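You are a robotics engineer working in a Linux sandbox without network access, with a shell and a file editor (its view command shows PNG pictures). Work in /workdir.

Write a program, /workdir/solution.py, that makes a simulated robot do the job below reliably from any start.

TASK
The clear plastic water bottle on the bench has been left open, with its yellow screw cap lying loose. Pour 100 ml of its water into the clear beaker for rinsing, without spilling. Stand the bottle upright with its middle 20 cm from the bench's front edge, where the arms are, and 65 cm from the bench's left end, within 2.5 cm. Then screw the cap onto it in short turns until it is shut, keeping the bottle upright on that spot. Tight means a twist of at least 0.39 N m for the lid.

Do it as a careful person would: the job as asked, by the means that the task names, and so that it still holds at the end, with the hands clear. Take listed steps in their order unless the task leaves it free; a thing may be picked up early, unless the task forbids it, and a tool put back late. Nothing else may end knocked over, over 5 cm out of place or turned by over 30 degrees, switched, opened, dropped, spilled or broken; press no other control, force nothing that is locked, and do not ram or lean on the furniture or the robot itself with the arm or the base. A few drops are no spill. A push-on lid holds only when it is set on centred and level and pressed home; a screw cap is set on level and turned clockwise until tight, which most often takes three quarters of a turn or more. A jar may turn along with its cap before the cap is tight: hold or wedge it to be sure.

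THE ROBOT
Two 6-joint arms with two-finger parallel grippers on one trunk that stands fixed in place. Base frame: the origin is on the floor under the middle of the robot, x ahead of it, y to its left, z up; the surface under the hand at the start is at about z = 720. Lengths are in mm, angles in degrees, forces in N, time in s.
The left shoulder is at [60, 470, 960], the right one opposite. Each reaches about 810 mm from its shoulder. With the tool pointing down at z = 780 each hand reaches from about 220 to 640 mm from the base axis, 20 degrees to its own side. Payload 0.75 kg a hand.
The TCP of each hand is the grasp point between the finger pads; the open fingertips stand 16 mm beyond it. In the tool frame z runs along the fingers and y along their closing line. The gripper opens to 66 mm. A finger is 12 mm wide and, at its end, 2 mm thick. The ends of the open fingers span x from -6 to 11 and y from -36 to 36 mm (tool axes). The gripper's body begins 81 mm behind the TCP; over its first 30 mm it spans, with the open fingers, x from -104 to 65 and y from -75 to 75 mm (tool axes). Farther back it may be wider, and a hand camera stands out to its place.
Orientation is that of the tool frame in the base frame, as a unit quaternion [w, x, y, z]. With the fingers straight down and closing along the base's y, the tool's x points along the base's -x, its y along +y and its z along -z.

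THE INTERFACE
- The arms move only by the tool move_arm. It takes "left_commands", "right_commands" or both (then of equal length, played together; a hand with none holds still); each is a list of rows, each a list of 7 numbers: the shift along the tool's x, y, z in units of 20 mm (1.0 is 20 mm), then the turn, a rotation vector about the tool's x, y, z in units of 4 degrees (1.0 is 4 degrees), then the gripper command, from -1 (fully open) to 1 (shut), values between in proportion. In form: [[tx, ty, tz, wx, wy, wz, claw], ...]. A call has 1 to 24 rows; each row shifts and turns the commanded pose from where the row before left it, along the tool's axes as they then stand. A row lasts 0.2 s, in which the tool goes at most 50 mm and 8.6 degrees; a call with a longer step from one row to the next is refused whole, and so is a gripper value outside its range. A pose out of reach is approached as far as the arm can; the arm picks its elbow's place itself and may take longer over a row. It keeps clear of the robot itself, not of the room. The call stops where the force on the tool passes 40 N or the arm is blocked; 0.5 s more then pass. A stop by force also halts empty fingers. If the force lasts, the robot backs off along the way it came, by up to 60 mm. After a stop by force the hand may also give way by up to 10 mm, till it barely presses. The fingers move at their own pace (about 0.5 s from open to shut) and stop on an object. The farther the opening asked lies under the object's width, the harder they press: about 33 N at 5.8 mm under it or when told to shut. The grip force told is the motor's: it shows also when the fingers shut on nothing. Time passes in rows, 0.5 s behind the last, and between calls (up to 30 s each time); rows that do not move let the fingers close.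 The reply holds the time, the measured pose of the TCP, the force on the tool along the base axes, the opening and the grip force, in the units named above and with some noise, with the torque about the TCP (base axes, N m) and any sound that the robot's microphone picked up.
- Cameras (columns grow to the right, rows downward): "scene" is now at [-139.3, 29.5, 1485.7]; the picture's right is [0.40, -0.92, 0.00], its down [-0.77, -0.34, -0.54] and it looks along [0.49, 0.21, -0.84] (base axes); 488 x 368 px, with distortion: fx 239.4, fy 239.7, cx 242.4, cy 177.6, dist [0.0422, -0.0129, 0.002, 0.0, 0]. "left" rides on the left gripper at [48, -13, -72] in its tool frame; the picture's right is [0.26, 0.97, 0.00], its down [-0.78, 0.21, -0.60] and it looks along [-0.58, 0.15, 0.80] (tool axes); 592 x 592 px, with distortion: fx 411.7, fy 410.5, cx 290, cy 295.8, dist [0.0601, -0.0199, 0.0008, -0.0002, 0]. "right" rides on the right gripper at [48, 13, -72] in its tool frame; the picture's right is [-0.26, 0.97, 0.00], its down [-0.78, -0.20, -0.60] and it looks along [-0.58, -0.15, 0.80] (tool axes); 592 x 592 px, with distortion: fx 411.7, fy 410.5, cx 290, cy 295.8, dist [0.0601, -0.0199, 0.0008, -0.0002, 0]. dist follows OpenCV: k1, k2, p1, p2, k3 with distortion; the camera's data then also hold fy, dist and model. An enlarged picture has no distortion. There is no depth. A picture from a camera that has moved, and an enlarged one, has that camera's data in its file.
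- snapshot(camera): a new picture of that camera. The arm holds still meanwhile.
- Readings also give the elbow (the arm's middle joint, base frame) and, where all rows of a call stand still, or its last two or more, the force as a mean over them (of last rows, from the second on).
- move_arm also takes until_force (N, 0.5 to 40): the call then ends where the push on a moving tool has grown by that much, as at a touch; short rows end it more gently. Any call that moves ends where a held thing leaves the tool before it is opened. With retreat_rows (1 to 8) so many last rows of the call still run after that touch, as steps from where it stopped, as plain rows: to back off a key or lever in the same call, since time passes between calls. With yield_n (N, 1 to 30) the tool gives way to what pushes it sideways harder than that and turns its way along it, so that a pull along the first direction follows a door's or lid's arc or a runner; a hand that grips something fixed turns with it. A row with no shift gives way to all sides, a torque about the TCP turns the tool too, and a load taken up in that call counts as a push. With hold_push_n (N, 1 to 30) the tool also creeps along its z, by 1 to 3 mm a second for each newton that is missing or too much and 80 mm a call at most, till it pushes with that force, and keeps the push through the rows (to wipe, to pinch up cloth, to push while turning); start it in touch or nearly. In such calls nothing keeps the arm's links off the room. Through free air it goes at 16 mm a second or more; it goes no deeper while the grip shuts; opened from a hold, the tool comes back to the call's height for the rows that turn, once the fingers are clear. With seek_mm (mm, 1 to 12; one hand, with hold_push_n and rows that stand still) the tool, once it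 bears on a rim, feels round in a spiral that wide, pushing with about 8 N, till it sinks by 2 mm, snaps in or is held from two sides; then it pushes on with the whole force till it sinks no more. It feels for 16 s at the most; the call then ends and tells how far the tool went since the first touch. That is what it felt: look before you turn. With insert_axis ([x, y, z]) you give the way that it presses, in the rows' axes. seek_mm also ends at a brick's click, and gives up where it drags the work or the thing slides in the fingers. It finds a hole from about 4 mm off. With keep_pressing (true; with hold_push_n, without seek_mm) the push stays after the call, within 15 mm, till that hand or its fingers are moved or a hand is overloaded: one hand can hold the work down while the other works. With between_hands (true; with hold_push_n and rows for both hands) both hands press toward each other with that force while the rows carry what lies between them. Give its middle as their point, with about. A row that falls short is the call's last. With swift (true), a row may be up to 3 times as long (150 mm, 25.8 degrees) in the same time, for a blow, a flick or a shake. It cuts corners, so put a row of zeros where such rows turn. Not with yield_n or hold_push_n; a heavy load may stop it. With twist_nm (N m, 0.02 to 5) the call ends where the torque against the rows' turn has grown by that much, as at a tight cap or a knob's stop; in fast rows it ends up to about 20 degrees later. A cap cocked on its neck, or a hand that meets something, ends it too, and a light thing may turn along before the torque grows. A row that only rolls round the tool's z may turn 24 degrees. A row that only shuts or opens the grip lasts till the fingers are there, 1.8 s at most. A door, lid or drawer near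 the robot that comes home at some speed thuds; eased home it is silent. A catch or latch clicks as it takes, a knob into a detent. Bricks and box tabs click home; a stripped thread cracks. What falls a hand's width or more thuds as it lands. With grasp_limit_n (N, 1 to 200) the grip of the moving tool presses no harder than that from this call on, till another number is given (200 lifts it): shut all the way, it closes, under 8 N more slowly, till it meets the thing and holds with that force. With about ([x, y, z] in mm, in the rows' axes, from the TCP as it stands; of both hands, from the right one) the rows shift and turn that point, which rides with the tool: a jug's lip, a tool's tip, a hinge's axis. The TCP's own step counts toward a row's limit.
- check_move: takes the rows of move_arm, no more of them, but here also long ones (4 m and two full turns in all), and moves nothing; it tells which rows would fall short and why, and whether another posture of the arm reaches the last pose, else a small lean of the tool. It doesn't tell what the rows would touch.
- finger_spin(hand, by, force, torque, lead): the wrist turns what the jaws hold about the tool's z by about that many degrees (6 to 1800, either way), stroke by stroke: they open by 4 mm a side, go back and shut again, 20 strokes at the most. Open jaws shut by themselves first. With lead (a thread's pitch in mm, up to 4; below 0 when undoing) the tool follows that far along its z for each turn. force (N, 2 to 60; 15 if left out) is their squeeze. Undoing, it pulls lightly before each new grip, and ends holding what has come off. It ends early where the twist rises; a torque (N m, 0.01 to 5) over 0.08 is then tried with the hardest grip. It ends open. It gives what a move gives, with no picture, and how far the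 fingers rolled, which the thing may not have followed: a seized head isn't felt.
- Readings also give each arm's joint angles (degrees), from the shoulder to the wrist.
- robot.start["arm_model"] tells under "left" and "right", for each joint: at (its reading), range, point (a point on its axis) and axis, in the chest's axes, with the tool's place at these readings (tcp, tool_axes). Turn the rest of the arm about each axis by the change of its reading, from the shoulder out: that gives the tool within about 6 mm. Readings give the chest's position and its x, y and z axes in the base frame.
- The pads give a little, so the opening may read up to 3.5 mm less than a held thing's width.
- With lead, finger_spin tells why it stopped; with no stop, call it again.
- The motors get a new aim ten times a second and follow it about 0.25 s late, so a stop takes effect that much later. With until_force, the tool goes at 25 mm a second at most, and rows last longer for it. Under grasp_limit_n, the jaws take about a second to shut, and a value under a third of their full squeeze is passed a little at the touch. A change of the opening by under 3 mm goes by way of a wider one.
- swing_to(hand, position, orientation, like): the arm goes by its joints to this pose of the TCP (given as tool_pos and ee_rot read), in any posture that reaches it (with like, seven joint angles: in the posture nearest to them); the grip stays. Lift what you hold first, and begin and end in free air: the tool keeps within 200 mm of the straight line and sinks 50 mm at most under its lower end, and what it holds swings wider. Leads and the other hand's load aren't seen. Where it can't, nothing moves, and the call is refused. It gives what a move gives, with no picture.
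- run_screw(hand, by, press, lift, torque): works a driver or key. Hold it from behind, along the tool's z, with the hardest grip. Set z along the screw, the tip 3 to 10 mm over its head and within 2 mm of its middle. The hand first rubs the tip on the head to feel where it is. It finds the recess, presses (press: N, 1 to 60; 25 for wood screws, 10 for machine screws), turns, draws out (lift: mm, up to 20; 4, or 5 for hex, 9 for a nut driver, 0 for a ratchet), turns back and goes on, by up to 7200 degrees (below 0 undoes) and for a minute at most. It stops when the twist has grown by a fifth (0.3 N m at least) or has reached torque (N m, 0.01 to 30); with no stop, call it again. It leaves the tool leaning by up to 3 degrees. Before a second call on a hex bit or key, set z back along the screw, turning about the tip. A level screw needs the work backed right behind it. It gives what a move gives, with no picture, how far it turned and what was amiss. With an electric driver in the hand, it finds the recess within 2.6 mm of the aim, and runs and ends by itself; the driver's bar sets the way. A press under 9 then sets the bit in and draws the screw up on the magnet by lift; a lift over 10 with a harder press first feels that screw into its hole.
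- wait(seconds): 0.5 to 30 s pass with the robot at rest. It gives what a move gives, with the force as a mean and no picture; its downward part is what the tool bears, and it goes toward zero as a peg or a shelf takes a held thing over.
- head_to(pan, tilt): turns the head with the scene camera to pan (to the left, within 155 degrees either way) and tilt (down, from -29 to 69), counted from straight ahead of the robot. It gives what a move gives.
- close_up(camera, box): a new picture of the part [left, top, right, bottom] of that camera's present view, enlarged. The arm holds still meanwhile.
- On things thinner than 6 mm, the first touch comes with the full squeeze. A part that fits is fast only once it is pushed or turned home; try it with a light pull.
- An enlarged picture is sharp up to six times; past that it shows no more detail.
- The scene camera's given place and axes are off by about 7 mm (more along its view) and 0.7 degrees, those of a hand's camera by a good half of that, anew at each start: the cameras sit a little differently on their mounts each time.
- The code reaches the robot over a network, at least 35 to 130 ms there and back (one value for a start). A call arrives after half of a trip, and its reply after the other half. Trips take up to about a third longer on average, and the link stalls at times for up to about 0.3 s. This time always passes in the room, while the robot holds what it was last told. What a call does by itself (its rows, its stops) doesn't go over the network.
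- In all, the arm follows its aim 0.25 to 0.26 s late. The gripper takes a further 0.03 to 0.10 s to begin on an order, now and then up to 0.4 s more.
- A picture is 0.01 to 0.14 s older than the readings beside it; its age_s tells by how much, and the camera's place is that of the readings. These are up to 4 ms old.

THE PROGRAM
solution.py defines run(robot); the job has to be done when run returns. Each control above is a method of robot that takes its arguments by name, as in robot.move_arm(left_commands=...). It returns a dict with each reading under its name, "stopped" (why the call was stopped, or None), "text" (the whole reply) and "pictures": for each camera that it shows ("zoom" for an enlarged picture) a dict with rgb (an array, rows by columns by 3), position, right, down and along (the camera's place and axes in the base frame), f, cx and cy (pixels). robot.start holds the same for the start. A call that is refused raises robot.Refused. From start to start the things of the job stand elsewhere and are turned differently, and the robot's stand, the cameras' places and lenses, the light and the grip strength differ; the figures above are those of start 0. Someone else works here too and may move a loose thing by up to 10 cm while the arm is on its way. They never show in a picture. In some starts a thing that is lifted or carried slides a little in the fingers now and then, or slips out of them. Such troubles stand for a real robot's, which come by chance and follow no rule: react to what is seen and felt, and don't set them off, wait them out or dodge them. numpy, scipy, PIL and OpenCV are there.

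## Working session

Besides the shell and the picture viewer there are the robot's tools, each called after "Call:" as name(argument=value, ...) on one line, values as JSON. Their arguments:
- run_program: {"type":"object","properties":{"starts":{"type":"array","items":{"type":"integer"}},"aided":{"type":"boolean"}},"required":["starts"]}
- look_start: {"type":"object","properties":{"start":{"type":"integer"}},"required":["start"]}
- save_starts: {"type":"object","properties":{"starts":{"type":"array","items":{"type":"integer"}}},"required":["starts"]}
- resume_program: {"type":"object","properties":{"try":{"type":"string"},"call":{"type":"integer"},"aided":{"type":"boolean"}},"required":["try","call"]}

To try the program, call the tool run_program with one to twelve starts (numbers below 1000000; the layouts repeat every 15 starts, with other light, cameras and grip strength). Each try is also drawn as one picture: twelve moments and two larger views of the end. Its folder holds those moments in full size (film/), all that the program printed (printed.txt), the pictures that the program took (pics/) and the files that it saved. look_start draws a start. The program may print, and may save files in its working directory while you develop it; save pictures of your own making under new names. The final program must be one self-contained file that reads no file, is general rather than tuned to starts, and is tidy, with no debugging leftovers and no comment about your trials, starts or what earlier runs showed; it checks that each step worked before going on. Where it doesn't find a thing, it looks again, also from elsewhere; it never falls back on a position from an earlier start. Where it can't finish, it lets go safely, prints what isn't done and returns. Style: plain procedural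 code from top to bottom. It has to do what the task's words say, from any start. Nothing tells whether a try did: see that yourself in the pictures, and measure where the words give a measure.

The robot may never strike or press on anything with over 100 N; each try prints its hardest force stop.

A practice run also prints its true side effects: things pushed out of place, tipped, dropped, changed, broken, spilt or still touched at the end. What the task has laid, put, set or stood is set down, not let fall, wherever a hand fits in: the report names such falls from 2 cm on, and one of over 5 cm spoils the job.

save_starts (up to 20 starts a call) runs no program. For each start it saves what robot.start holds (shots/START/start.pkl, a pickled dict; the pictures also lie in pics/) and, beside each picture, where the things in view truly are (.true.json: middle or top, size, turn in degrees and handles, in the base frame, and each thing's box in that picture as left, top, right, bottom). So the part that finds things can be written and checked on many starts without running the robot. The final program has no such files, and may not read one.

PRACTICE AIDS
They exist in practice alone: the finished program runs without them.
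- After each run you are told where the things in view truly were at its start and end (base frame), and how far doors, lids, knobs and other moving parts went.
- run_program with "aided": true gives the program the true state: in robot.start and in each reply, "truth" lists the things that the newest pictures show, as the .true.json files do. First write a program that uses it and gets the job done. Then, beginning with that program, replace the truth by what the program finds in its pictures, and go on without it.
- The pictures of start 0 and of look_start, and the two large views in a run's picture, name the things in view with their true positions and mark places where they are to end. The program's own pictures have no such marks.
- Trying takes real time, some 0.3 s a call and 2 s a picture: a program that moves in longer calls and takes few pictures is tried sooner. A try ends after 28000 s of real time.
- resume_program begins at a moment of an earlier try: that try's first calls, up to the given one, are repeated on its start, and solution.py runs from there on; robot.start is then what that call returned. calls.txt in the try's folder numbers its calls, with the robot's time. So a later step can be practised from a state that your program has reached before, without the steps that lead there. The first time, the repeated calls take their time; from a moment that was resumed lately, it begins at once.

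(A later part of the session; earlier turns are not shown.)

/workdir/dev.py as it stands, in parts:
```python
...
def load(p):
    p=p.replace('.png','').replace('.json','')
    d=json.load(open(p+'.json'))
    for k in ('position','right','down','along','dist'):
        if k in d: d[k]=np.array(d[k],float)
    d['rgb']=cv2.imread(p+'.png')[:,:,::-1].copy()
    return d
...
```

Call:
run_program(starts=[105,106,107,108,109,110,111,112,113,114,115,116])

```text
start 105: the program ran to its end; ended at 629 s after 478 calls; force stops 0; side effects: none; picture: runs/029_start105/film.png
truly, at the start (base frame, mm): deionised water bottle middle [360.0, -56.0, 826.0], turned -81.0 degrees; lab beaker middle [441.0, 45.0, 767.0], turned -8.0 degrees; bench top top [510.0, -320.0, 720.0], turned -90.0 degrees; lid middle [290.0, 100.0, 726.0], turned -90.0 degrees; sponge middle [470.0, 230.0, 735.0]; creased connector part middle [509.0, -190.0, 736.0], turned -105.0 degrees; tester socket contacts middle [598.0, 100.0, 773.0], slid to -0.0 (shut 0.0, open 2.0); tester switch middle [557.0, 0.0, 746.0], turned to -12.0 degrees (shut -12.0, open 12.0); test button middle [600.0, 18.0, 776.0], slid to -0.0 (shut 0.0, open 3.0); lot card middle [490.0, -300.0, 721.0], turned -95.0 degrees; continuity tester middle [620.0, 60.0, 748.0], turned -90.0 degrees; connector part middle [504.0, -385.0, 736.0], turned -98.0 degrees
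truly, at the end (base frame, mm): deionised water bottle middle [352.0, 1.0, 826.0], turned -88.0 degrees; lab beaker middle [441.0, 45.0, 767.0], turned -8.0 degrees; bench top top [510.0, -320.0, 720.0], turned -90.0 degrees; lid middle [352.0, 1.0, 930.0], turned 62.0 degrees; lot card middle [490.0, -300.0, 721.0], turned -95.0 degrees; creased connector part middle [509.0, -190.0, 736.0], turned -105.0 degrees; ioniser fan middle [570.0, 549.0, 835.0], turned to -0.0 degrees (shut 0.0, open 360.0); part tray middle [650.0, -300.0, 724.0], turned -90.0 degrees; connector part middle [673.0, -276.0, 739.0], turned -93.0 degrees; connector part middle [673.0, -230.0, 739.0], turned -87.0 degrees; connector part middle [673.0, -324.0, 739.0], turned -82.0 degrees; bench ioniser middle [570.0, 547.0, 812.0], turned -90.0 degrees; connector part middle [673.0, -370.0, 739.0], turned -96.0 degrees; tester switch middle [557.0, 0.0, 746.0], turned to -12.0 degrees (shut -12.0, open 12.0); test button middle [600.0, 18.0, 776.0], slid to -0.0 (shut 0.0, open 3.0); parts scale tare button middle [714.0, -125.0, 739.0], slid to -0.0 (shut 0.0, open 2.0)
truly, parts that move: tester socket contacts slides from 0 (shut) to 2 (open) mm: -0 at the start, -0 to -0 on the way, -0 at the end; tester switch turns from -12 (shut) to 12 (open) degrees: -12 at the start, -12 to -12 on the way, -12 at the end; test button slides from 0 (shut) to 3 (open) mm: -0 at the start, -0 to -0 on the way, -0 at the end; ioniser fan turns from 0 (shut) to 360 (open) degrees: -0 at the start, -0 to -0 on the way, -0 at the end; board two forty-three socket contacts slides from 0 (shut) to 2 (open) mm: -0 at the start, -0 to -0 on the way, -0 at the end; ioniser switch turns from -12 (shut) to 12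 (open) degrees: -12 at the start, -12 to -12 on the way, -12 at the end; flux remover spray trigger turns from 0 (shut) to 20 (open) degrees: -0 at the start, -0 to -0 on the way, -0 at the end; parts scale tare button slides from 0 (shut) to 2 (open) mm: -0 at the start, -0 to -0 on the way, -0 at the end
Poured 99 ml; the bottle stands shut on its spot.

start 106: the program ran to its end; ended at 546 s after 411 calls; force stops 0; side effects: none; picture: runs/029_start106/film.png
truly, at the start (base frame, mm): deionised water bottle middle [541.0, -96.0, 826.0], turned 149.0 degrees; lab beaker middle [474.0, 164.0, 767.0], turned 125.0 degrees; bench top top [610.0, -270.0, 720.0], turned -90.0 degrees; lid middle [390.0, 150.0, 726.0], turned -90.0 degrees; connector part middle [623.0, -737.0, 761.0], turned -94.0 degrees; board two forty-two socket contacts middle [648.0, -693.0, 749.0], slid to -0.0 (shut 0.0, open 2.0); tweezers middle [581.0, -889.0, 724.0], turned -90.0 degrees; tweezer leaf middle [577.0, -882.0, 724.0], turned to -0.0 degrees (shut 0.0, open 4.0)
truly, at the end (base frame, mm): deionised water bottle middle [452.0, 59.0, 826.0], turned 155.0 degrees; lab beaker middle [474.0, 164.0, 767.0], turned 125.0 degrees; bench top top [610.0, -270.0, 720.0], turned -90.0 degrees; lid middle [452.0, 59.0, 930.0], turned 0.0 degrees; lot card middle [590.0, -250.0, 721.0], turned -95.0 degrees; ioniser fan middle [670.0, 598.0, 835.0], turned to -0.0 degrees (shut 0.0, open 360.0); part tray middle [750.0, -250.0, 724.0], turned -90.0 degrees; circuit board middle [630.0, -510.0, 723.0], turned -82.0 degrees
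truly, parts that move: board two forty-two socket contacts slides from 0 (shut) to 2 (open) mm: -0 at the start, -0 to -0 on the way, -0 at the end; tweezer leaf turns from 0 (shut) to 4 (open) degrees: -0 at the start, -0 to -0 on the way, -0 at the end; ioniser fan turns from 0 (shut) to 360 (open) degrees: -0 at the start, -0 to -0 on the way, -0 at the end; ioniser switch turns from -12 (shut) to 12 (open) degrees: -12 at the start, -12 to -12 on the way, -12 at the end; tester socket contacts slides from 0 (shut) to 2 (open) mm: -0 at the start, -0 to -0 on the way, -0 at the end; test button slides from 0 (shut) to 3 (open) mm: -0 at the start, -0 to -0 on the way, -0 at the end; tester switch turns from -12 (shut) to 12 (open) degrees: -12 at the start, -12 to -12 on the way, -12 at the end; board two forty-three socket contacts slides from 0 (shut) to 2 (open) mm: -0 at the start, -0 to -0 on the way, -0 at the end
Poured 102 ml; the bottle stands shut on its spot.

start 107: the program ran to its end; ended at 612 s after 443 calls; force stops 0; side effects: none; picture: runs/029_start107/film.png
truly, at the start (base frame, mm): deionised water bottle middle [374.0, -198.0, 826.0], turned 66.0 degrees; lab beaker middle [514.0, 34.0, 767.0], turned -152.0 degrees; bench top top [560.0, -370.0, 720.0], turned -90.0 degrees; lid middle [340.0, 50.0, 726.0], turned -90.0 degrees; sponge middle [520.0, 180.0, 735.0]; tester socket contacts middle [648.0, 50.0, 773.0], slid to -0.0 (shut 0.0, open 2.0); tester switch middle [607.0, -50.0, 746.0], turned to -12.0 degrees (shut -12.0, open 12.0); test button middle [650.0, -32.0, 776.0], slid to -0.0 (shut 0.0, open 3.0); continuity tester middle [670.0, 10.0, 748.0], turned -90.0 degrees
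truly, at the end (base frame, mm): deionised water bottle middle [402.0, -43.0, 826.0], turned 58.0 degrees; lab beaker middle [514.0, 34.0, 767.0], turned -152.0 degrees; bench top top [560.0, -370.0, 720.0], turned -90.0 degrees; lid middle [402.0, -43.0, 930.0], turned 60.0 degrees; creased connector part middle [559.0, -240.0, 736.0], turned -105.0 degrees; lot card middle [540.0, -350.0, 721.0], turned -95.0 degrees; connector part middle [554.0, -435.0, 736.0], turned -98.0 degrees; ioniser fan middle [620.0, 499.0, 835.0], turned to -0.0 degrees (shut 0.0, open 360.0); tester switch middle [607.0, -50.0, 746.0], turned to -12.0 degrees (shut -12.0, open 12.0); test button middle [650.0, -32.0, 776.0], slid to -0.0 (shut 0.0, open 3.0); connector part middle [569.0, -505.0, 736.0], turned -70.0 degrees; bench ioniser middle [620.0, 497.0, 812.0], turned -90.0 degrees; part tray middle [700.0, -350.0, 724.0], turned -90.0 degrees; connector part middle [723.0, -280.0, 739.0], turned -87.0 degrees; connector part middle [723.0, -326.0, 739.0], turned -93.0 degrees; connector part middle [723.0, -374.0, 739.0], turned -82.0 degrees
truly, parts that move: tester socket contacts slides from 0 (shut) to 2 (open) mm: -0 at the start, -0 to -0 on the way, -0 at the end; tester switch turns from -12 (shut) to 12 (open) degrees: -12 at the start, -12 to -12 on the way, -12 at the end; test button slides from 0 (shut) to 3 (open) mm: -0 at the start, -0 to -0 on the way, -0 at the end; ioniser fan turns from 0 (shut) to 360 (open) degrees: -0 at the start, -0 to -0 on the way, -0 at the end; ioniser switch turns from -12 (shut) to 12 (open) degrees: -12 at the start, -12 to -12 on the way, -12 at the end; board two forty-three socket contacts slides from 0 (shut) to 2 (open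) mm: -0 at the start, -0 to -0 on the way, -0 at the end; parts scale tare button slides from 0 (shut) to 2 (open) mm: -0 at the start, -0 to -0 on the way, -0 at the end
Poured 100 ml; the bottle stands shut on its spot.

start 108: the program ran to its end; ended at 676 s after 526 calls; force stops 0; side effects: none; picture: runs/029_start108/film.png
truly, at the start (base frame, mm): deionised water bottle middle [376.0, -47.0, 826.0], turned 70.0 degrees; lab beaker middle [562.0, 54.0, 767.0], turned 170.0 degrees; bench top top [610.0, -270.0, 720.0], turned -90.0 degrees; lid middle [390.0, 150.0, 726.0], turned -90.0 degrees; creased connector part middle [609.0, -140.0, 736.0], turned -105.0 degrees; lot card middle [590.0, -250.0, 721.0], turned -95.0 degrees; sponge middle [570.0, 280.0, 735.0]
truly, at the end (base frame, mm): deionised water bottle middle [453.0, 60.0, 826.0], turned 65.0 degrees; lab beaker middle [562.0, 54.0, 767.0], turned 170.0 degrees; bench top top [610.0, -270.0, 720.0], turned -90.0 degrees; lid middle [453.0, 60.0, 930.0], turned 53.0 degrees; lot card middle [590.0, -250.0, 721.0], turned -95.0 degrees; creased connector part middle [609.0, -140.0, 736.0], turned -105.0 degrees; ioniser fan middle [670.0, 599.0, 835.0], turned to -0.0 degrees (shut 0.0, open 360.0); part tray middle [750.0, -250.0, 724.0], turned -90.0 degrees
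truly, parts that move: ioniser fan turns from 0 (shut) to 360 (open) degrees: -0 at the start, -0 to -0 on the way, -0 at the end; ioniser switch turns from -12 (shut) to 12 (open) degrees: -12 at the start, -12 to -12 on the way, -12 at the end; tester socket contacts slides from 0 (shut) to 2 (open) mm: -0 at the start, -0 to -0 on the way, -0 at the end; test button slides from 0 (shut) to 3 (open) mm: -0 at the start, -0 to -0 on the way, -0 at the end; tester switch turns from -12 (shut) to 12 (open) degrees: -12 at the start, -12 to -12 on the way, -12 at the end; board two forty-three socket contacts slides from 0 (shut) to 2 (open) mm: -0 at the start, -0 to -0 on the way, -0 at the end; parts scale tare button slides from 0 (shut) to 2 (open) mm: -0 at the start, -0 to -0 on the way, -0 at the end
Poured 99 ml; the bottle stands shut on its spot.

start 109: the program ran to its end; ended at 567 s after 430 calls; force stops 0; side effects: none; picture: runs/029_start109/film.png
truly, at the start (base frame, mm): deionised water bottle middle [559.0, -48.0, 826.0], turned 95.0 degrees; lab beaker middle [371.0, 182.0, 767.0], turned 106.0 degrees; bench top top [560.0, -320.0, 720.0], turned -90.0 degrees; lid middle [340.0, 100.0, 726.0], turned -90.0 degrees; sponge middle [520.0, 230.0, 735.0]; tester socket contacts middle [648.0, 100.0, 773.0], slid to -0.0 (shut 0.0, open 2.0); tester switch middle [607.0, 0.0, 746.0], turned to -12.0 degrees (shut -12.0, open 12.0)
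truly, at the end (base frame, mm): deionised water bottle middle [402.0, 8.0, 826.0], turned 113.0 degrees; lab beaker middle [371.0, 182.0, 767.0], turned 106.0 degrees; bench top top [560.0, -320.0, 720.0], turned -90.0 degrees; lid middle [402.0, 8.0, 930.0], turned -67.0 degrees; lot card middle [540.0, -300.0, 721.0], turned -95.0 degrees; creased connector part middle [559.0, -190.0, 736.0], turned -105.0 degrees; ioniser fan middle [620.0, 549.0, 835.0], turned to -0.0 degrees (shut 0.0, open 360.0); part tray middle [700.0, -300.0, 724.0], turned -90.0 degrees; bench ioniser middle [620.0, 547.0, 812.0], turned -90.0 degrees; tester switch middle [607.0, 0.0, 746.0], turned to -12.0 degrees (shut -12.0, open 12.0); connector part middle [723.0, -276.0, 739.0], turned -93.0 degrees; connector part middle [723.0, -230.0, 739.0], turned -87.0 degrees; connector part middle [723.0, -324.0, 739.0], turned -82.0 degrees; test button middle [650.0, 18.0, 776.0], slid to -0.0 (shut 0.0, open 3.0); connector part middle [723.0, -370.0, 739.0], turned -96.0 degrees
truly, parts that move: tester socket contacts slides from 0 (shut) to 2 (open) mm: -0 at the start, -0 to -0 on the way, -0 at the end; tester switch turns from -12 (shut) to 12 (open) degrees: -12 at the start, -12 to -12 on the way, -12 at the end; ioniser fan turns from 0 (shut) to 360 (open) degrees: -0 at the start, -0 to -0 on the way, -0 at the end; ioniser switch turns from -12 (shut) to 12 (open) degrees: -12 at the start, -12 to -12 on the way, -12 at the end; flux remover spray trigger turns from 0 (shut) to 20 (open) degrees: -0 at the start, -0 to -0 on the way, -0 at the end; test button slides from 0 (shut) to 3 (open) mm: -0 at the start, -0 to -0 on the way, -0 at the end; parts scale tare button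 slides from 0 (shut) to 2 (open) mm: -0 at the start, -0 to -0 on the way, -0 at the end; board two forty-three socket contacts slides from 0 (shut) to 2 (open) mm: -0 at the start, -0 to -0 on the way, -0 at the end
Poured 102 ml; the bottle stands shut on its spot.

start 110: the program ran to its end; ended at 613 s after 425 calls; force stops 0; side effects: none; picture: runs/029_start110/film.png
truly, at the start (base frame, mm): deionised water bottle middle [299.0, 16.0, 826.0], turned 146.0 degrees; lab beaker middle [496.0, -21.0, 767.0], turned 1.0 degrees; bench top top [510.0, -320.0, 720.0], turned -90.0 degrees; lid middle [290.0, 100.0, 726.0], turned -90.0 degrees; creased connector part middle [509.0, -190.0, 736.0], turned -105.0 degrees; tester switch middle [557.0, 0.0, 746.0], turned to -12.0 degrees (shut -12.0, open 12.0); test button middle [600.0, 18.0, 776.0], slid to -0.0 (shut 0.0, open 3.0); lot card middle [490.0, -300.0, 721.0], turned -95.0 degrees; tester socket contacts middle [598.0, 100.0, 773.0], slid to -0.0 (shut 0.0, open 2.0); sponge middle [470.0, 230.0, 735.0]; continuity tester middle [620.0, 60.0, 748.0], turned -90.0 degrees
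truly, at the end (base frame, mm): deionised water bottle middle [351.0, 11.0, 826.0], turned 128.0 degrees; lab beaker middle [496.0, -21.0, 767.0], turned 1.0 degrees; bench top top [510.0, -320.0, 720.0], turned -90.0 degrees; lid middle [351.0, 11.0, 930.0], turned 144.0 degrees; lot card middle [490.0, -300.0, 721.0], turned -95.0 degrees; creased connector part middle [509.0, -190.0, 736.0], turned -105.0 degrees; connector part middle [504.0, -385.0, 736.0], turned -98.0 degrees; ioniser fan middle [570.0, 549.0, 835.0], turned to -0.0 degrees (shut 0.0, open 360.0); part tray middle [650.0, -300.0, 724.0], turned -90.0 degrees; connector part middle [673.0, -276.0, 739.0], turned -93.0 degrees; connector part middle [673.0, -230.0, 739.0], turned -87.0 degrees; bench ioniser middle [570.0, 547.0, 812.0], turned -90.0 degrees; connector part middle [673.0, -324.0, 739.0], turned -82.0 degrees; tester switch middle [557.0, 0.0, 746.0], turned to -12.0 degrees (shut -12.0, open 12.0); connector part middle [673.0, -370.0, 739.0], turned -96.0 degrees; test button middle [600.0, 18.0, 776.0], slid to -0.0 (shut 0.0, open 3.0)
truly, parts that move: tester switch turns from -12 (shut) to 12 (open) degrees: -12 at the start, -12 to -12 on the way, -12 at the end; test button slides from 0 (shut) to 3 (open) mm: -0 at the start, -0 to -0 on the way, -0 at the end; tester socket contacts slides from 0 (shut) to 2 (open) mm: -0 at the start, -0 to -0 on the way, -0 at the end; ioniser fan turns from 0 (shut) to 360 (open) degrees: -0 at the start, -0 to -0 on the way, -0 at the end; flux remover spray trigger turns from 0 (shut) to 20 (open) degrees: -0 at the start, -0 to -0 on the way, -0 at the end; ioniser switch turns from -12 (shut) to 12 (open) degrees: -12 at the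 start, -12 to -12 on the way, -12 at the end; board two forty-three socket contacts slides from 0 (shut) to 2 (open) mm: -0 at the start, -0 to -0 on the way, -0 at the end; parts scale tare button slides from 0 (shut) to 2 (open) mm: -0 at the start, -0 to -0 on the way, -0 at the end
Poured 100 ml; the bottle stands shut on its spot.

start 111: the program ran to its end; ended at 559 s after 427 calls; force stops 0; side effects: none; picture: runs/029_start111/film.png
truly, at the start (base frame, mm): deionised water bottle middle [469.0, -29.0, 826.0], turned -178.0 degrees; lab beaker middle [496.0, 74.0, 767.0], turned 146.0 degrees; bench top top [560.0, -270.0, 720.0], turned -90.0 degrees; lid middle [340.0, 150.0, 726.0], turned -90.0 degrees; sponge middle [520.0, 280.0, 735.0]; creased connector part middle [559.0, -140.0, 736.0], turned -105.0 degrees; tester socket contacts middle [648.0, 150.0, 773.0], slid to -0.0 (shut 0.0, open 2.0); lot card middle [540.0, -250.0, 721.0], turned -95.0 degrees; continuity tester middle [670.0, 110.0, 748.0], turned -90.0 degrees; connector part middle [554.0, -335.0, 736.0], turned -98.0 degrees
truly, at the end (base frame, mm): deionised water bottle middle [402.0, 60.0, 826.0], turned -168.0 degrees; lab beaker middle [496.0, 74.0, 767.0], turned 146.0 degrees; bench top top [560.0, -270.0, 720.0], turned -90.0 degrees; lot card middle [540.0, -250.0, 721.0], turned -95.0 degrees; lid middle [402.0, 60.0, 930.0], turned 72.0 degrees; creased connector part middle [559.0, -140.0, 736.0], turned -105.0 degrees; ioniser fan middle [620.0, 599.0, 835.0], turned to -0.0 degrees (shut 0.0, open 360.0); part tray middle [700.0, -250.0, 724.0], turned -90.0 degrees; connector part middle [723.0, -226.0, 739.0], turned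 -93.0 degrees; circuit board middle [580.0, -510.0, 723.0], turned -82.0 degrees; connector part middle [723.0, -180.0, 739.0], turned -87.0 degrees; bench ioniser middle [620.0, 597.0, 812.0], turned -90.0 degrees; sponge middle [520.0, 280.0, 735.0]
truly, parts that move: tester socket contacts slides from 0 (shut) to 2 (open) mm: -0 at the start, -0 to -0 on the way, -0 at the end; ioniser fan turns from 0 (shut) to 360 (open) degrees: -0 at the start, -0 to -0 on the way, -0 at the end; ioniser switch turns from -12 (shut) to 12 (open) degrees: -12 at the start, -12 to -12 on the way, -12 at the end; flux remover spray trigger turns from 0 (shut) to 20 (open) degrees: -0 at the start, -0 to -0 on the way, -0 at the end; test button slides from 0 (shut) to 3 (open) mm: -0 at the start, -0 to -0 on the way, -0 at the end; tester switch turns from -12 (shut) to 12 (open) degrees: -12 at the start, -12 to -12 on the way, -12 at the end; board two forty-three socket contacts slides from 0 (shut) to 2 (open) mm: -0 at the start, -0 to -0 on the way, -0 at the end; parts scale tare button slides from 0 (shut) to 2 (open) mm: -0 at the start, -0 to -0 on the way, -0 at the end
Poured 102 ml; the bottle stands shut on its spot.

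start 112: the program ran to its end; ended at 606 s after 482 calls; force stops 0; side effects: none; picture: runs/029_start112/film.png
truly, at the start (base frame, mm): deionised water bottle middle [400.0, -70.0, 826.0], turned -90.0 degrees; lab beaker middle [439.0, 72.0, 767.0], turned -66.0 degrees; bench top top [510.0, -320.0, 720.0], turned -90.0 degrees; lid middle [290.0, 100.0, 726.0], turned -90.0 degrees; sponge middle [470.0, 230.0, 735.0]; creased connector part middle [509.0, -190.0, 736.0], turned -105.0 degrees; tester socket contacts middle [598.0, 100.0, 773.0], slid to -0.0 (shut 0.0, open 2.0); tester switch middle [557.0, 0.0, 746.0], turned to -12.0 degrees (shut -12.0, open 12.0); test button middle [600.0, 18.0, 776.0], slid to -0.0 (shut 0.0, open 3.0); lot card middle [490.0, -300.0, 721.0], turned -95.0 degrees; continuity tester middle [620.0, 60.0, 748.0], turned -90.0 degrees; connector part middle [504.0, -385.0, 736.0], turned -98.0 degrees
truly, at the end (base frame, mm): deionised water bottle middle [355.0, 12.0, 826.0], turned -83.0 degrees; lab beaker middle [439.0, 72.0, 767.0], turned -66.0 degrees; bench top top [510.0, -320.0, 720.0], turned -90.0 degrees; lid middle [355.0, 12.0, 930.0], turned 57.0 degrees; lot card middle [490.0, -300.0, 721.0], turned -95.0 degrees; creased connector part middle [509.0, -190.0, 736.0], turned -105.0 degrees; ioniser fan middle [570.0, 549.0, 835.0], turned to -0.0 degrees (shut 0.0, open 360.0); part tray middle [650.0, -300.0, 724.0], turned -90.0 degrees; connector part middle [673.0, -276.0, 739.0], turned -93.0 degrees; connector part middle [673.0, -230.0, 739.0], turned -87.0 degrees; bench ioniser middle [570.0, 547.0, 812.0], turned -90.0 degrees; connector part middle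 [673.0, -324.0, 739.0], turned -82.0 degrees; connector part middle [673.0, -370.0, 739.0], turned -96.0 degrees; tester switch middle [557.0, 0.0, 746.0], turned to -12.0 degrees (shut -12.0, open 12.0); test button middle [600.0, 18.0, 776.0], slid to -0.0 (shut 0.0, open 3.0); parts scale tare button middle [714.0, -125.0, 739.0], slid to -0.0 (shut 0.0, open 2.0)
truly, parts that move: tester socket contacts slides from 0 (shut) to 2 (open) mm: -0 at the start, -0 to -0 on the way, -0 at the end; tester switch turns from -12 (shut) to 12 (open) degrees: -12 at the start, -12 to -12 on the way, -12 at the end; test button slides from 0 (shut) to 3 (open) mm: -0 at the start, -0 to -0 on the way, -0 at the end; ioniser fan turns from 0 (shut) to 360 (open) degrees: -0 at the start, -0 to -0 on the way, -0 at the end; flux remover spray trigger turns from 0 (shut) to 20 (open) degrees: -0 at the start, -0 to -0 on the way, -0 at the end; ioniser switch turns from -12 (shut) to 12 (open) degrees: -12 at the start, -12 to -12 on the way, -12 at the end; board two forty-three socket contacts slides from 0 (shut) to 2 (open) mm: -0 at the start, -0 to -0 on the way, -0 at the end; parts scale tare button slides from 0 (shut) to 2 (open) mm: -0 at the start, -0 to -0 on the way, -0 at the end
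Poured 101 ml; the bottle stands shut on its spot.

start 113: the program ran to its end; ended at 688 s after 498 calls; force stops 0; side effects: none; picture: runs/029_start113/film.png
truly, at the start (base frame, mm): deionised water bottle middle [612.0, -98.0, 826.0], turned 11.0 degrees; lab beaker middle [477.0, 108.0, 767.0], turned 6.0 degrees; bench top top [610.0, -320.0, 720.0], turned -90.0 degrees; lid middle [390.0, 100.0, 726.0], turned -90.0 degrees; sponge middle [570.0, 230.0, 735.0]
truly, at the end (base frame, mm): deionised water bottle middle [449.0, 11.0, 826.0], turned 22.0 degrees; lab beaker middle [477.0, 108.0, 767.0], turned 6.0 degrees; bench top top [610.0, -320.0, 720.0], turned -90.0 degrees; lid middle [449.0, 11.0, 930.0], turned -24.0 degrees; lot card middle [590.0, -300.0, 721.0], turned -95.0 degrees; creased connector part middle [609.0, -190.0, 736.0], turned -105.0 degrees; ioniser fan middle [670.0, 549.0, 835.0], turned to -0.0 degrees (shut 0.0, open 360.0); tester switch middle [657.0, 0.0, 746.0], turned to -12.0 degrees (shut -12.0, open 12.0); part tray middle [750.0, -300.0, 724.0], turned -90.0 degrees
truly, parts that move: ioniser fan turns from 0 (shut) to 360 (open) degrees: -0 at the start, -0 to -0 on the way, -0 at the end; ioniser switch turns from -12 (shut) to 12 (open) degrees: -12 at the start, -12 to -12 on the way, -12 at the end; tester socket contacts slides from 0 (shut) to 2 (open) mm: -0 at the start, -0 to -0 on the way, -0 at the end; flux remover spray trigger turns from 0 (shut) to 20 (open) degrees: -0 at the start, -0 to -0 on the way, -0 at the end; test button slides from 0 (shut) to 3 (open) mm: -0 at the start, -0 to -0 on the way, -0 at the end; tester switch turns from -12 (shut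) to 12 (open) degrees: -12 at the start, -12 to -12 on the way, -12 at the end; parts scale tare button slides from 0 (shut) to 2 (open) mm: -0 at the start, -0 to -0 on the way, -0 at the end
Poured 103 ml; the bottle stands shut on its spot.

start 114: the program ran to its end; ended at 729 s after 565 calls; force stops 0; side effects: none; picture: runs/029_start114/film.png
truly, at the start (base frame, mm): deionised water bottle middle [495.0, -102.0, 826.0], turned -68.0 degrees; lab beaker middle [472.0, 99.0, 767.0], turned 36.0 degrees; bench top top [510.0, -320.0, 720.0], turned -90.0 degrees; lid middle [290.0, 100.0, 726.0], turned -90.0 degrees; connector part middle [524.0, -786.0, 761.0], turned -94.0 degrees; board two forty-two socket contacts middle [548.0, -743.0, 749.0], slid to -0.0 (shut 0.0, open 2.0); circuit board middle [562.0, -744.0, 749.0], turned -94.0 degrees; number two pallet clamp middle [580.0, -790.0, 760.0], turned to -0.0 degrees (shut 0.0, open 105.0); number two pallet middle [560.0, -770.0, 741.0], turned -94.0 degrees; sponge middle [470.0, 230.0, 735.0]; tweezers middle [482.0, -939.0, 724.0], turned -90.0 degrees; tweezer leaf middle [477.0, -932.0, 724.0], turned to -0.0 degrees (shut 0.0, open 4.0); circuit board middle [530.0, -560.0, 723.0], turned -82.0 degrees; tester switch middle [557.0, 0.0, 746.0], turned to -12.0 degrees (shut -12.0, open 12.0); tester socket contacts middle [598.0, 100.0, 773.0], slid to -0.0 (shut 0.0, open 2.0); test button middle [600.0, 18.0, 776.0], slid to -0.0 (shut 0.0, open 3.0)
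truly, at the end (base frame, mm): deionised water bottle middle [348.0, 3.0, 826.0], turned -60.0 degrees; lab beaker middle [472.0, 99.0, 767.0], turned 36.0 degrees; bench top top [510.0, -320.0, 720.0], turned -90.0 degrees; lid middle [348.0, 3.0, 930.0], turned 137.0 degrees; lot card middle [490.0, -300.0, 721.0], turned -95.0 degrees; creased connector part middle [509.0, -190.0, 736.0], turned -105.0 degrees; ioniser fan middle [570.0, 549.0, 835.0], turned to -0.0 degrees (shut 0.0, open 360.0); part tray middle [650.0, -300.0, 724.0], turned -90.0 degrees; connector part middle [673.0, -276.0, 739.0], turned -93.0 degrees; connector part middle [673.0, -230.0, 739.0], turned -87.0 degrees; bench ioniser middle [570.0, 547.0, 812.0], turned -90.0 degrees; connector part middle [673.0, -324.0, 739.0], turned -82.0 degrees; connector part middle [673.0, -370.0, 739.0], turned -96.0 degrees; tester switch middle [557.0, 0.0, 746.0], turned to -12.0 degrees (shut -12.0, open 12.0); test button middle [600.0, 18.0, 776.0], slid to -0.0 (shut 0.0, open 3.0); parts scale tare button middle [714.0, -125.0, 739.0], slid to -0.0 (shut 0.0, open 2.0)
truly, parts that move: board two forty-two socket contacts slides from 0 (shut) to 2 (open) mm: -0 at the start, -0 to -0 on the way, -0 at the end; number two pallet clamp turns from 0 (shut) to 105 (open) degrees: -0 at the start, -0 to -0 on the way, -0 at the end; tweezer leaf turns from 0 (shut) to 4 (open) degrees: -0 at the start, -0 to -0 on the way, -0 at the end; tester switch turns from -12 (shut) to 12 (open) degrees: -12 at the start, -12 to -12 on the way, -12 at the end; tester socket contacts slides from 0 (shut) to 2 (open) mm: -0 at the start, -0 to -0 on the way, -0 at the end; test button slides from 0 (shut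) to 3 (open) mm: -0 at the start, -0 to -0 on the way, -0 at the end; ioniser fan turns from 0 (shut) to 360 (open) degrees: -0 at the start, -0 to -0 on the way, -0 at the end; flux remover spray trigger turns from 0 (shut) to 20 (open) degrees: -0 at the start, -0 to -0 on the way, -0 at the end
Poured 100 ml; the bottle stands shut on its spot.

start 115: the program ran to its end; ended at 632 s after 497 calls; force stops 0; side effects: none; picture: runs/029_start115/film.png
truly, at the start (base frame, mm): deionised water bottle middle [418.0, -8.0, 826.0], turned -119.0 degrees; lab beaker middle [569.0, 1.0, 767.0], turned -146.0 degrees; bench top top [610.0, -320.0, 720.0], turned -90.0 degrees; lid middle [390.0, 100.0, 726.0], turned -90.0 degrees; creased connector part middle [609.0, -190.0, 736.0], turned -105.0 degrees; lot card middle [590.0, -300.0, 721.0], turned -95.0 degrees
truly, at the end (base frame, mm): deionised water bottle middle [449.0, 7.0, 826.0], turned -114.0 degrees; lab beaker middle [569.0, 1.0, 767.0], turned -146.0 degrees; bench top top [610.0, -320.0, 720.0], turned -90.0 degrees; lid middle [449.0, 7.0, 930.0], turned 64.0 degrees; lot card middle [590.0, -300.0, 721.0], turned -95.0 degrees; creased connector part middle [609.0, -190.0, 736.0], turned -105.0 degrees; ioniser fan middle [670.0, 548.0, 835.0], turned to -0.0 degrees (shut 0.0, open 360.0); part tray middle [750.0, -300.0, 724.0], turned -90.0 degrees; connector part middle [773.0, -277.0, 739.0], turned -93.0 degrees; connector part middle [773.0, -230.0, 739.0], turned -87.0 degrees
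truly, parts that move: ioniser fan turns from 0 (shut) to 360 (open) degrees: -0 at the start, -0 to -0 on the way, -0 at the end; ioniser switch turns from -12 (shut) to 12 (open) degrees: -12 at the start, -12 to -12 on the way, -12 at the end; tester socket contacts slides from 0 (shut) to 2 (open) mm: -0 at the start, -0 to -0 on the way, -0 at the end; flux remover spray trigger turns from 0 (shut) to 20 (open) degrees: -0 at the start, -0 to -0 on the way, -0 at the end; test button slides from 0 (shut) to 3 (open) mm: -0 at the start, -0 to -0 on the way, -0 at the end; tester switch turns from -12 (shut) to 12 (open) degrees: -12 at the start, -12 to -12 on the way, -12 at the end; parts scale tare button slides from 0 (shut) to 2 (open) mm: -0 at the start, -0 to -0 on the way, -0 at the end
Poured 102 ml; the bottle stands shut on its spot.

start 116: the program ran to its end; ended at 650 s after 500 calls; force stops 0; side effects: none; picture: runs/029_start116/film.png
truly, at the start (base frame, mm): deionised water bottle middle [360.0, -58.0, 826.0], turned 10.0 degrees; lab beaker middle [586.0, -31.0, 767.0], turned 166.0 degrees; bench top top [610.0, -320.0, 720.0], turned -90.0 degrees; lid middle [390.0, 100.0, 726.0], turned -90.0 degrees; sponge middle [570.0, 230.0, 735.0]; creased connector part middle [609.0, -190.0, 736.0], turned -105.0 degrees
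truly, at the end (base frame, mm): deionised water bottle middle [450.0, 7.0, 826.0], turned -13.0 degrees; lab beaker middle [586.0, -31.0, 767.0], turned 166.0 degrees; bench top top [610.0, -320.0, 720.0], turned -90.0 degrees; lid middle [450.0, 7.0, 930.0], turned 42.0 degrees; lot card middle [590.0, -300.0, 721.0], turned -95.0 degrees; creased connector part middle [609.0, -190.0, 736.0], turned -105.0 degrees; ioniser fan middle [670.0, 549.0, 835.0], turned to -0.0 degrees (shut 0.0, open 360.0); part tray middle [750.0, -300.0, 724.0], turned -90.0 degrees; tester switch middle [657.0, 0.0, 746.0], turned to -12.0 degrees (shut -12.0, open 12.0)
truly, parts that move: ioniser fan turns from 0 (shut) to 360 (open) degrees: -0 at the start, -0 to -0 on the way, -0 at the end; ioniser switch turns from -12 (shut) to 12 (open) degrees: -12 at the start, -12 to -12 on the way, -12 at the end; tester socket contacts slides from 0 (shut) to 2 (open) mm: -0 at the start, -0 to -0 on the way, -0 at the end; flux remover spray trigger turns from 0 (shut) to 20 (open) degrees: -0 at the start, -0 to -0 on the way, -0 at the end; test button slides from 0 (shut) to 3 (open) mm: -0 at the start, -0 to -0 on the way, -0 at the end; tester switch turns from -12 (shut) to 12 (open) degrees: -12 at the start, -12 to -12 on the way, -12 at the end; parts scale tare button slides from 0 (shut) to 2 (open) mm: -0 at the start, -0 to -0 on the way, -0 at the end
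Poured 99 ml; the bottle stands shut on its spot.
```

```bash
cd /workdir; python3 summ.py 029 | cut -c1-220; ls runs/029_start113/pics | tail -3
```

```text
== 29_start105 survey [352.03   6.2 ] -3.03 end t  628.6
  ml 29 68 86 100 | bottle slides 13 | cap z 12.2 11.7 11.7 11.7 11.7
  rim [352.51, 1.34, 940.11] shares [0.77, 0.81] landing [0.08, 0.51, 0.86] final [3.64, -3.45, -6.46] steps 17 26s
  strokes 10 approaches 2 regrips 2 winds -0.04 0.19 0.39 0.39 0.38 0.27 0.29 0.36 / -0.14 0.13 0.40 0.50 0.55 / 0.26 0.52 0.60
   ['end 8.94']
== 29_start106 survey [452.44  50.02] -2.81 end t  546.0
  ml 21 63 83 96 102 | bottle slides  | cap z 11.2 10.8 11.0 10.9 10.9
  rim [454.03, 51.46, 939.33] shares [0.87, 0.71] landing [-1.1, 0.41, 0.85] final [-0.19, -0.27, -5.85] steps 12 17s
  strokes 9 approaches 1 regrips 2 winds 0.08 0.37 0.48 0.53 0.55 / 0.27 0.50 0.51 0.58
   ['end 6.46']
== 29_start107 survey [406.   -38.98] 2.34 end t  611.1
  ml 31 70 86 96 100 | bottle slides  | cap z 14.7 14.7 14.7 14.8 14.8
  rim [407.89, -39.54, 938.7] shares [0.84, 0.84] landing [-0.2, 0.24, -0.73] final [0.93, -1.8, -6.51] steps 14 25s
  strokes 9 approaches 2 regrips 2 winds 0.01 0.30 0.37 0.44 0.50 0.58 / 0.24 0.49 0.55
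   ['end 4.14']
== 29_start108 survey [454.49  55.76] 0.82 end t  675.3
  ml 5 35 81 89 100 | bottle slides 43 20 | cap z 13.6 13.2 13.4 13.4 13.1
  rim [456.46, 57.26, 939.51] shares [0.94, 0.87] landing [-0.65, 0.12, -0.57] final [0.44, 0.24, -6.17] steps 12 26s
  strokes 9 approaches 1 regrips 4 winds -0.06 0.23 0.43 0.42 0.56 / 0.23 0.44 0.47 0.51 0.62
   ['end 3.00']
== 29_start109 survey [410.97   8.08] 0.71 end t  566.9
  ml 20 58 81 92 102 | bottle slides  | cap z 12.8 12.9 13.2 13.1 13.2
  rim [412.35, 7.5, 939.29] shares [0.71, 0.81] landing [-0.42, -0.69, -0.03] final [0.44, -0.54, -6.36] steps 11 20s
  strokes 9 approaches 1 regrips 2 winds -0.04 0.22 0.41 0.42 0.48 0.49 0.48 0.48 / 0.22 0.45 0.49 0.52 0.52 0.57
   ['end 3.51']
== 29_start110 survey [346.    10.76] 0.61 end t  612.2
  ml 25 67 84 95 100 | bottle slides  | cap z 12.5 12.7 12.8 12.6 12.0
  rim [348.52, 10.52, 939.7] shares [0.81, 0.84] landing [-0.01, 0.18, -2.0] final [-0.44, -0.99, -5.42] steps 13 25s
  strokes 9 approaches 1 regrips 2 winds -0.17 0.06 0.38 0.44 0.49 0.52 0.61 / 0.30 0.52 0.59
   ['end 0.26']
== 29_start111 survey [405.    59.03] -0.35 end t  558.2
  ml 12 51 79 93 102 | bottle slides  | cap z 12.5 11.9 12.3 12.3 12.1
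  rim [405.73, 60.48, 939.68] shares [0.9, 0.84] landing [-0.05, -0.26, 0.53] final [1.01, -0.35, -6.35] steps 16 25s
  strokes 9 approaches 1 regrips 2 winds -0.07 0.23 0.44 0.40 0.57 / 0.30 0.48 0.53 0.56
   ['end 5.09']
== 29_start112 survey [358.     9.62] 1.88 end t  605.8
  ml 25 65 85 96 101 | bottle slides  | cap z 14.1 14.7 14.6 14.5 14.4 14.4 14.5 13.9 14.0
  rim [359.68, 10.89, 939.88] shares [0.84, 0.81] landing [-0.05, 0.6, 0.26] final [2.85, -2.53, -1.51] steps 11 36s
  rim [359.93, 11.45, 939.01] shares [0.84, 0.84] landing [-0.39, 0.64, 0.75] final [0.58, -0.5, -6.01] steps 12 20s
  strokes 9 approaches 1 regrips 3 winds -0.02 0.19 0.40 0.43 0.46 0.52 0.54 0.58 / 0.28 0.44 0.57
   ['end 3.05']
== 29_start113 survey [453.04  10.  ] 1.43 end t  687.0
  ml 12 49 77 93 97 103 | bottle slides  | cap z 14.5 14.1 14.6 14.5 14.6
  rim [453.88, 12.16, 939.17] shares [0.87, 0.84] landing [0.5, 0.86, 0.9] final [1.02, -0.72, -6.05] steps 12 19s
  strokes 9 approaches 2 regrips 2 winds -0.15 0.24 0.41 0.39 0.45 0.41 0.56 / 0.24 0.45 0.51 0.53 0.69
   ['end 7.12']
== 29_start114 survey [354.05   3.38] -2.70 end t  728.8
  ml 18 53 82 91 100 | bottle slides 80 8 4 5 6 | cap z 15.4 15.5 15.6 15.6 15.6
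  rim [352.61, 1.69, 939.52] shares [0.81, 0.87] landing [-1.14, 0.37, 0.78] final [1.14, -1.9, -5.96] steps 12 18s
  strokes 9 approaches 1 regrips 4 winds -0.08 0.25 0.45 0.46 0.49 0.51 0.61 / 0.25 0.45 0.59
   ['end 8.16']
== 29_start115 survey [444.  13.] 0.50 end t  631.2
  ml 21 61 84 93 102 | bottle slides 28 | cap z 14.3 13.7 13.9 14.0 13.8
  rim [444.5, 15.68, 940.46] shares [0.87, 0.81] landing [0.23, -0.19, -0.94] final [1.01, -0.65, -8.0] steps 15 23s
  strokes 9 approaches 1 regrips 4 winds 0.01 0.28 0.42 0.49 0.56 / 0.24 0.41 0.52 0.51 0.58
   ['end 7.21']
== 29_start116 survey [458.95  12.5 ] -0.49 end t  649.0
  ml 26 67 85 95 99 | bottle slides  | cap z 13.4 13.2 13.4 13.4 13.4
  rim [458.56, 13.21, 939.26] shares [0.9, 0.87] landing [-0.25, 0.31, 0.05] final [1.6, -1.19, -6.25] steps 16 28s
  strokes 9 approaches 3 regrips 2 winds 0.08 0.38 0.42 0.45 0.47 0.53 0.56 / 0.25 0.41 0.48 0.51 0.64
   ['end 7.46']
542_zoom.png
543_zoom.json
543_zoom.png
```

View /workdir/runs/029_start113/film.png

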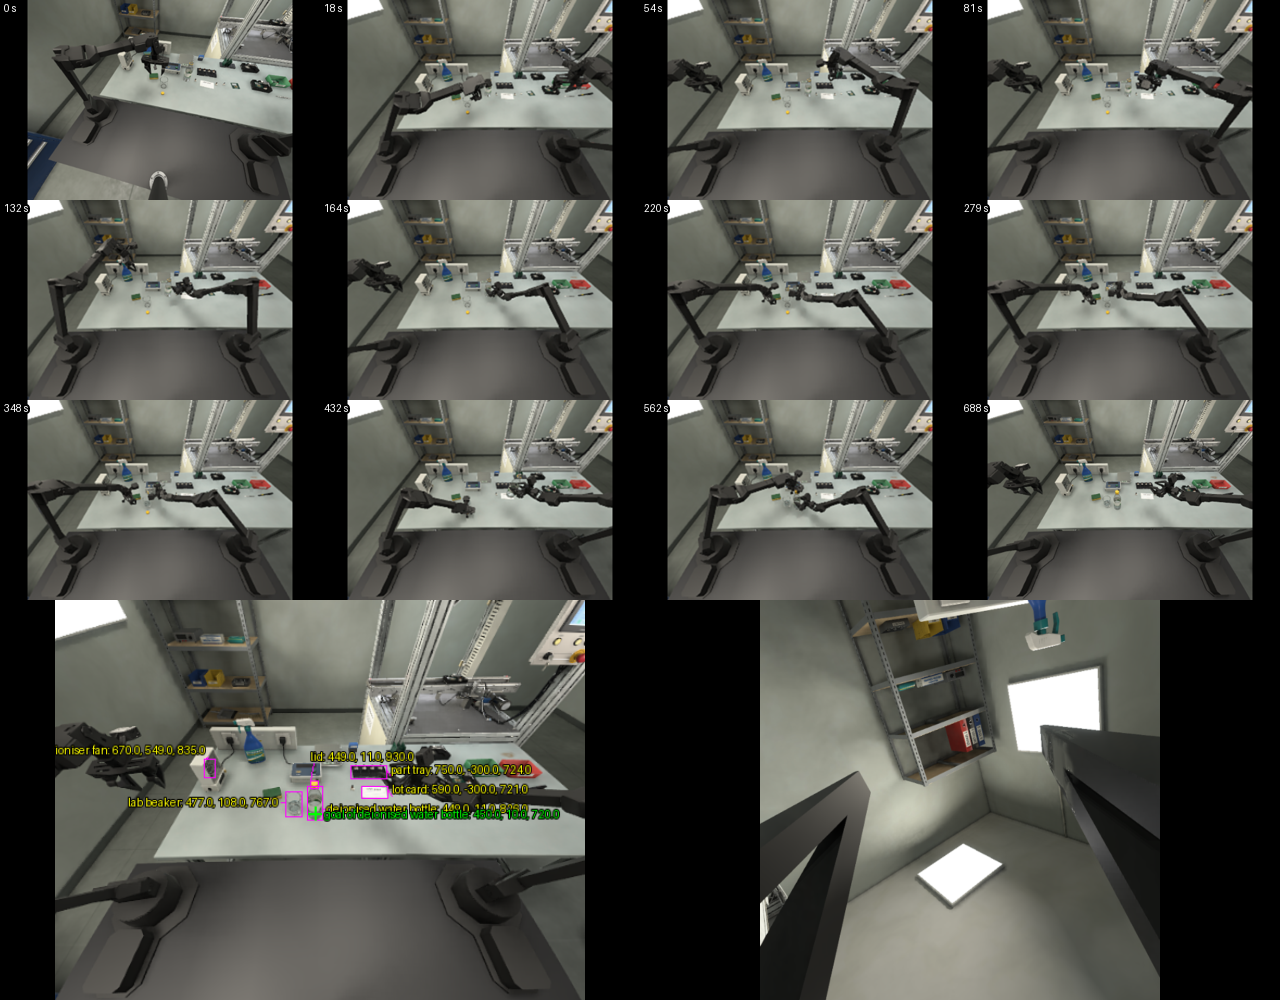

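```bash
cd /workdir && cat devlib.py | head -50; cat > t70.py <<'EOF'
import glob, pickle, cv2, numpy as np, sys, re
tiles=[]
for r in sorted(glob.glob('runs/%s*'%sys.argv[1])):
    N=open(r+'/notes.txt').read().splitlines()
    vs=[pickle.load(open(f,'rb')) for f in sorted(glob.glob(r+'/views/*left*'))]
    t=float([l for l in N if ' dip ' in l][-1][:6])
    v=[v for v in vs if v['t']<=t+0.2 and v['K'][0,0]>500][-1]
    im=cv2.imdecode(v['rgb'],1).astype(np.float32)
    tint=np.log((cv2.GaussianBlur(im[...,2],(0,0),1)+5)/(cv2.GaussianBlur(im[...,0],(0,0),1)+5))
    lo,hi=np.percentile(tint,[1,99.5]); g=np.clip((tint-lo)/(hi-lo)*255,0,255).astype(np.uint8)
    a=cv2.resize(im[...,::-1].astype(np.uint8),(400,400),interpolation=cv2.INTER_AREA)
    cv2.putText(a,r[-3:]+' '+open(r+'/printed.txt').read().split()[1],(5,20),0,0.7,(0,0,255),2)
    tiles.append(a)
cv2.imwrite('/tmp/a.png',np.vstack([np.hstack(tiles[i:i+4]) for i in range(0,len(tiles),4)]))
EOF
python3 t70.py 029
```

```text
import pickle,time,sys,glob,os,json
exec(''.join(open(f).read() for f in sorted(glob.glob('/workdir/parts/p*.py'))))
np.set_printoptions(precision=2,suppress=True,linewidth=190)
BENCH={0:(0,0),1:(100,50),2:(50,-50),3:(100,50),4:(50,0),5:(0,0),6:(50,50),7:(0,0),8:(100,0),9:(0,0),10:(100,0),11:(100,0),12:(50,0),13:(100,0),14:(0,0)}
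def truth(n):
    d={}
    for c in ['scene','left','right']:
        for o in json.load(open(f'/workdir/shots/{n%15}/pics/000_{c}.true.json'))['things']: d[o['name']]=np.array(o.get('centre',o.get('top')))
    return d['deionised water bottle'],d['lab beaker'],d['lid']
def show(ims,cols,path='/tmp/a.png'):
    ims=[np.dstack([i]*3) if i.ndim==2 else i for i in ims]; ims=[np.clip(i,0,255).astype(np.uint8) for i in ims]
    H=max(i.shape[0] for i in ims); W=max(i.shape[1] for i in ims)
    ims=[cv2.copyMakeBorder(i,0,H-i.shape[0],0,W-i.shape[1],0) for i in ims]
    while len(ims)%cols: ims.append(ims[0]*0)
    cv2.imwrite(path,np.vstack([np.hstack(ims[r:r+cols]) for r in range(0,len(ims),cols)])[:,:,::-1])
def rect(view,c,z,half,step):
    g=np.arange(-half,half+step/2,step); P=np.stack(np.broadcast_arrays(c[0]-g[:,None],c[1]-g[None],z),-1)
    return cv2.remap(view['rgb'],project(view,P).astype(np.float32),None,cv2.INTER_CUBIC)
def load_state(path):
    d=pickle.load(open(path,'rb')); state.update(d['state']); return d
def pic(path,camera):
    j=json.load(open(path[:-4]+'.json')); j['rgb']=cv2.imread(path)[:,:,::-1]; return view_of(camera,j)
def lv(path):
    v=pickle.load(open(path,'rb')); v['rgb']=cv2.imdecode(v['rgb'],1); return v
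def lvs(run,cam=''):
    return {int(os.path.basename(f)[:3]):lv(f) for f in sorted(glob.glob(f'/workdir/runs/{run}*/views/*{cam}.pkl'))}
def logs(run):
    out=[]; f=open(glob.glob(f'/workdir/runs/{run}*/log.pkl')[0],'rb')
    while True:
        try: out.append(pickle.load(f))
        except EOFError: return out
def note(*a): print(*a)
def tell(*a): pass
def keep(*a,**k): pass
def jac(hand,q):
    p,R=forward(hand,q); J=np.zeros((6,6))
    for i in range(6):
        p1,R1=forward(hand,q+1e-3*np.eye(6)[i]); J[:3,i]=(p1-p)/1000/np.radians(1e-3); J[3:,i]=rotvec(R1@R.T)/1e-3
    return J
def scatter(sets,title='',W=260,H=260,line=False):
    im=np.full((H,W,3),255,np.uint8); A=np.vstack(sets); lo,hi=A.min(0),A.max(0); f=lambda p:(int(10+(p[0]-lo[0])/(hi[0]-lo[0]+1e-9)*(W-20)),int(H-10-(p[1]-lo[1])/(hi[1]-lo[1]+1e-9)*(H-40)))
    cv2.line(im,f((lo[0],0)),f((hi[0],0)),(200,200,200)); cv2.line(im,f((0,lo[1])),f((0,hi[1])),(200,200,200))
    for S,c in zip(sets,[(220,0,0),(0,150,0),(0,0,220),(200,120,0),(150,0,150),(0,150,150)]*9):
        for i,p in enumerate(S):
            cv2.circle(im,f(p),1,c,-1)
            if line and i: cv2.line(im,f(S[i-1]),f(p),c)
    cv2.putText(im,'%s x%.1f..%.1f y%.1f..%.1f'%(title,lo[0],hi[0],lo[1],hi[1]),(2,12),0,0.4,(0,0,0)); return im
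```

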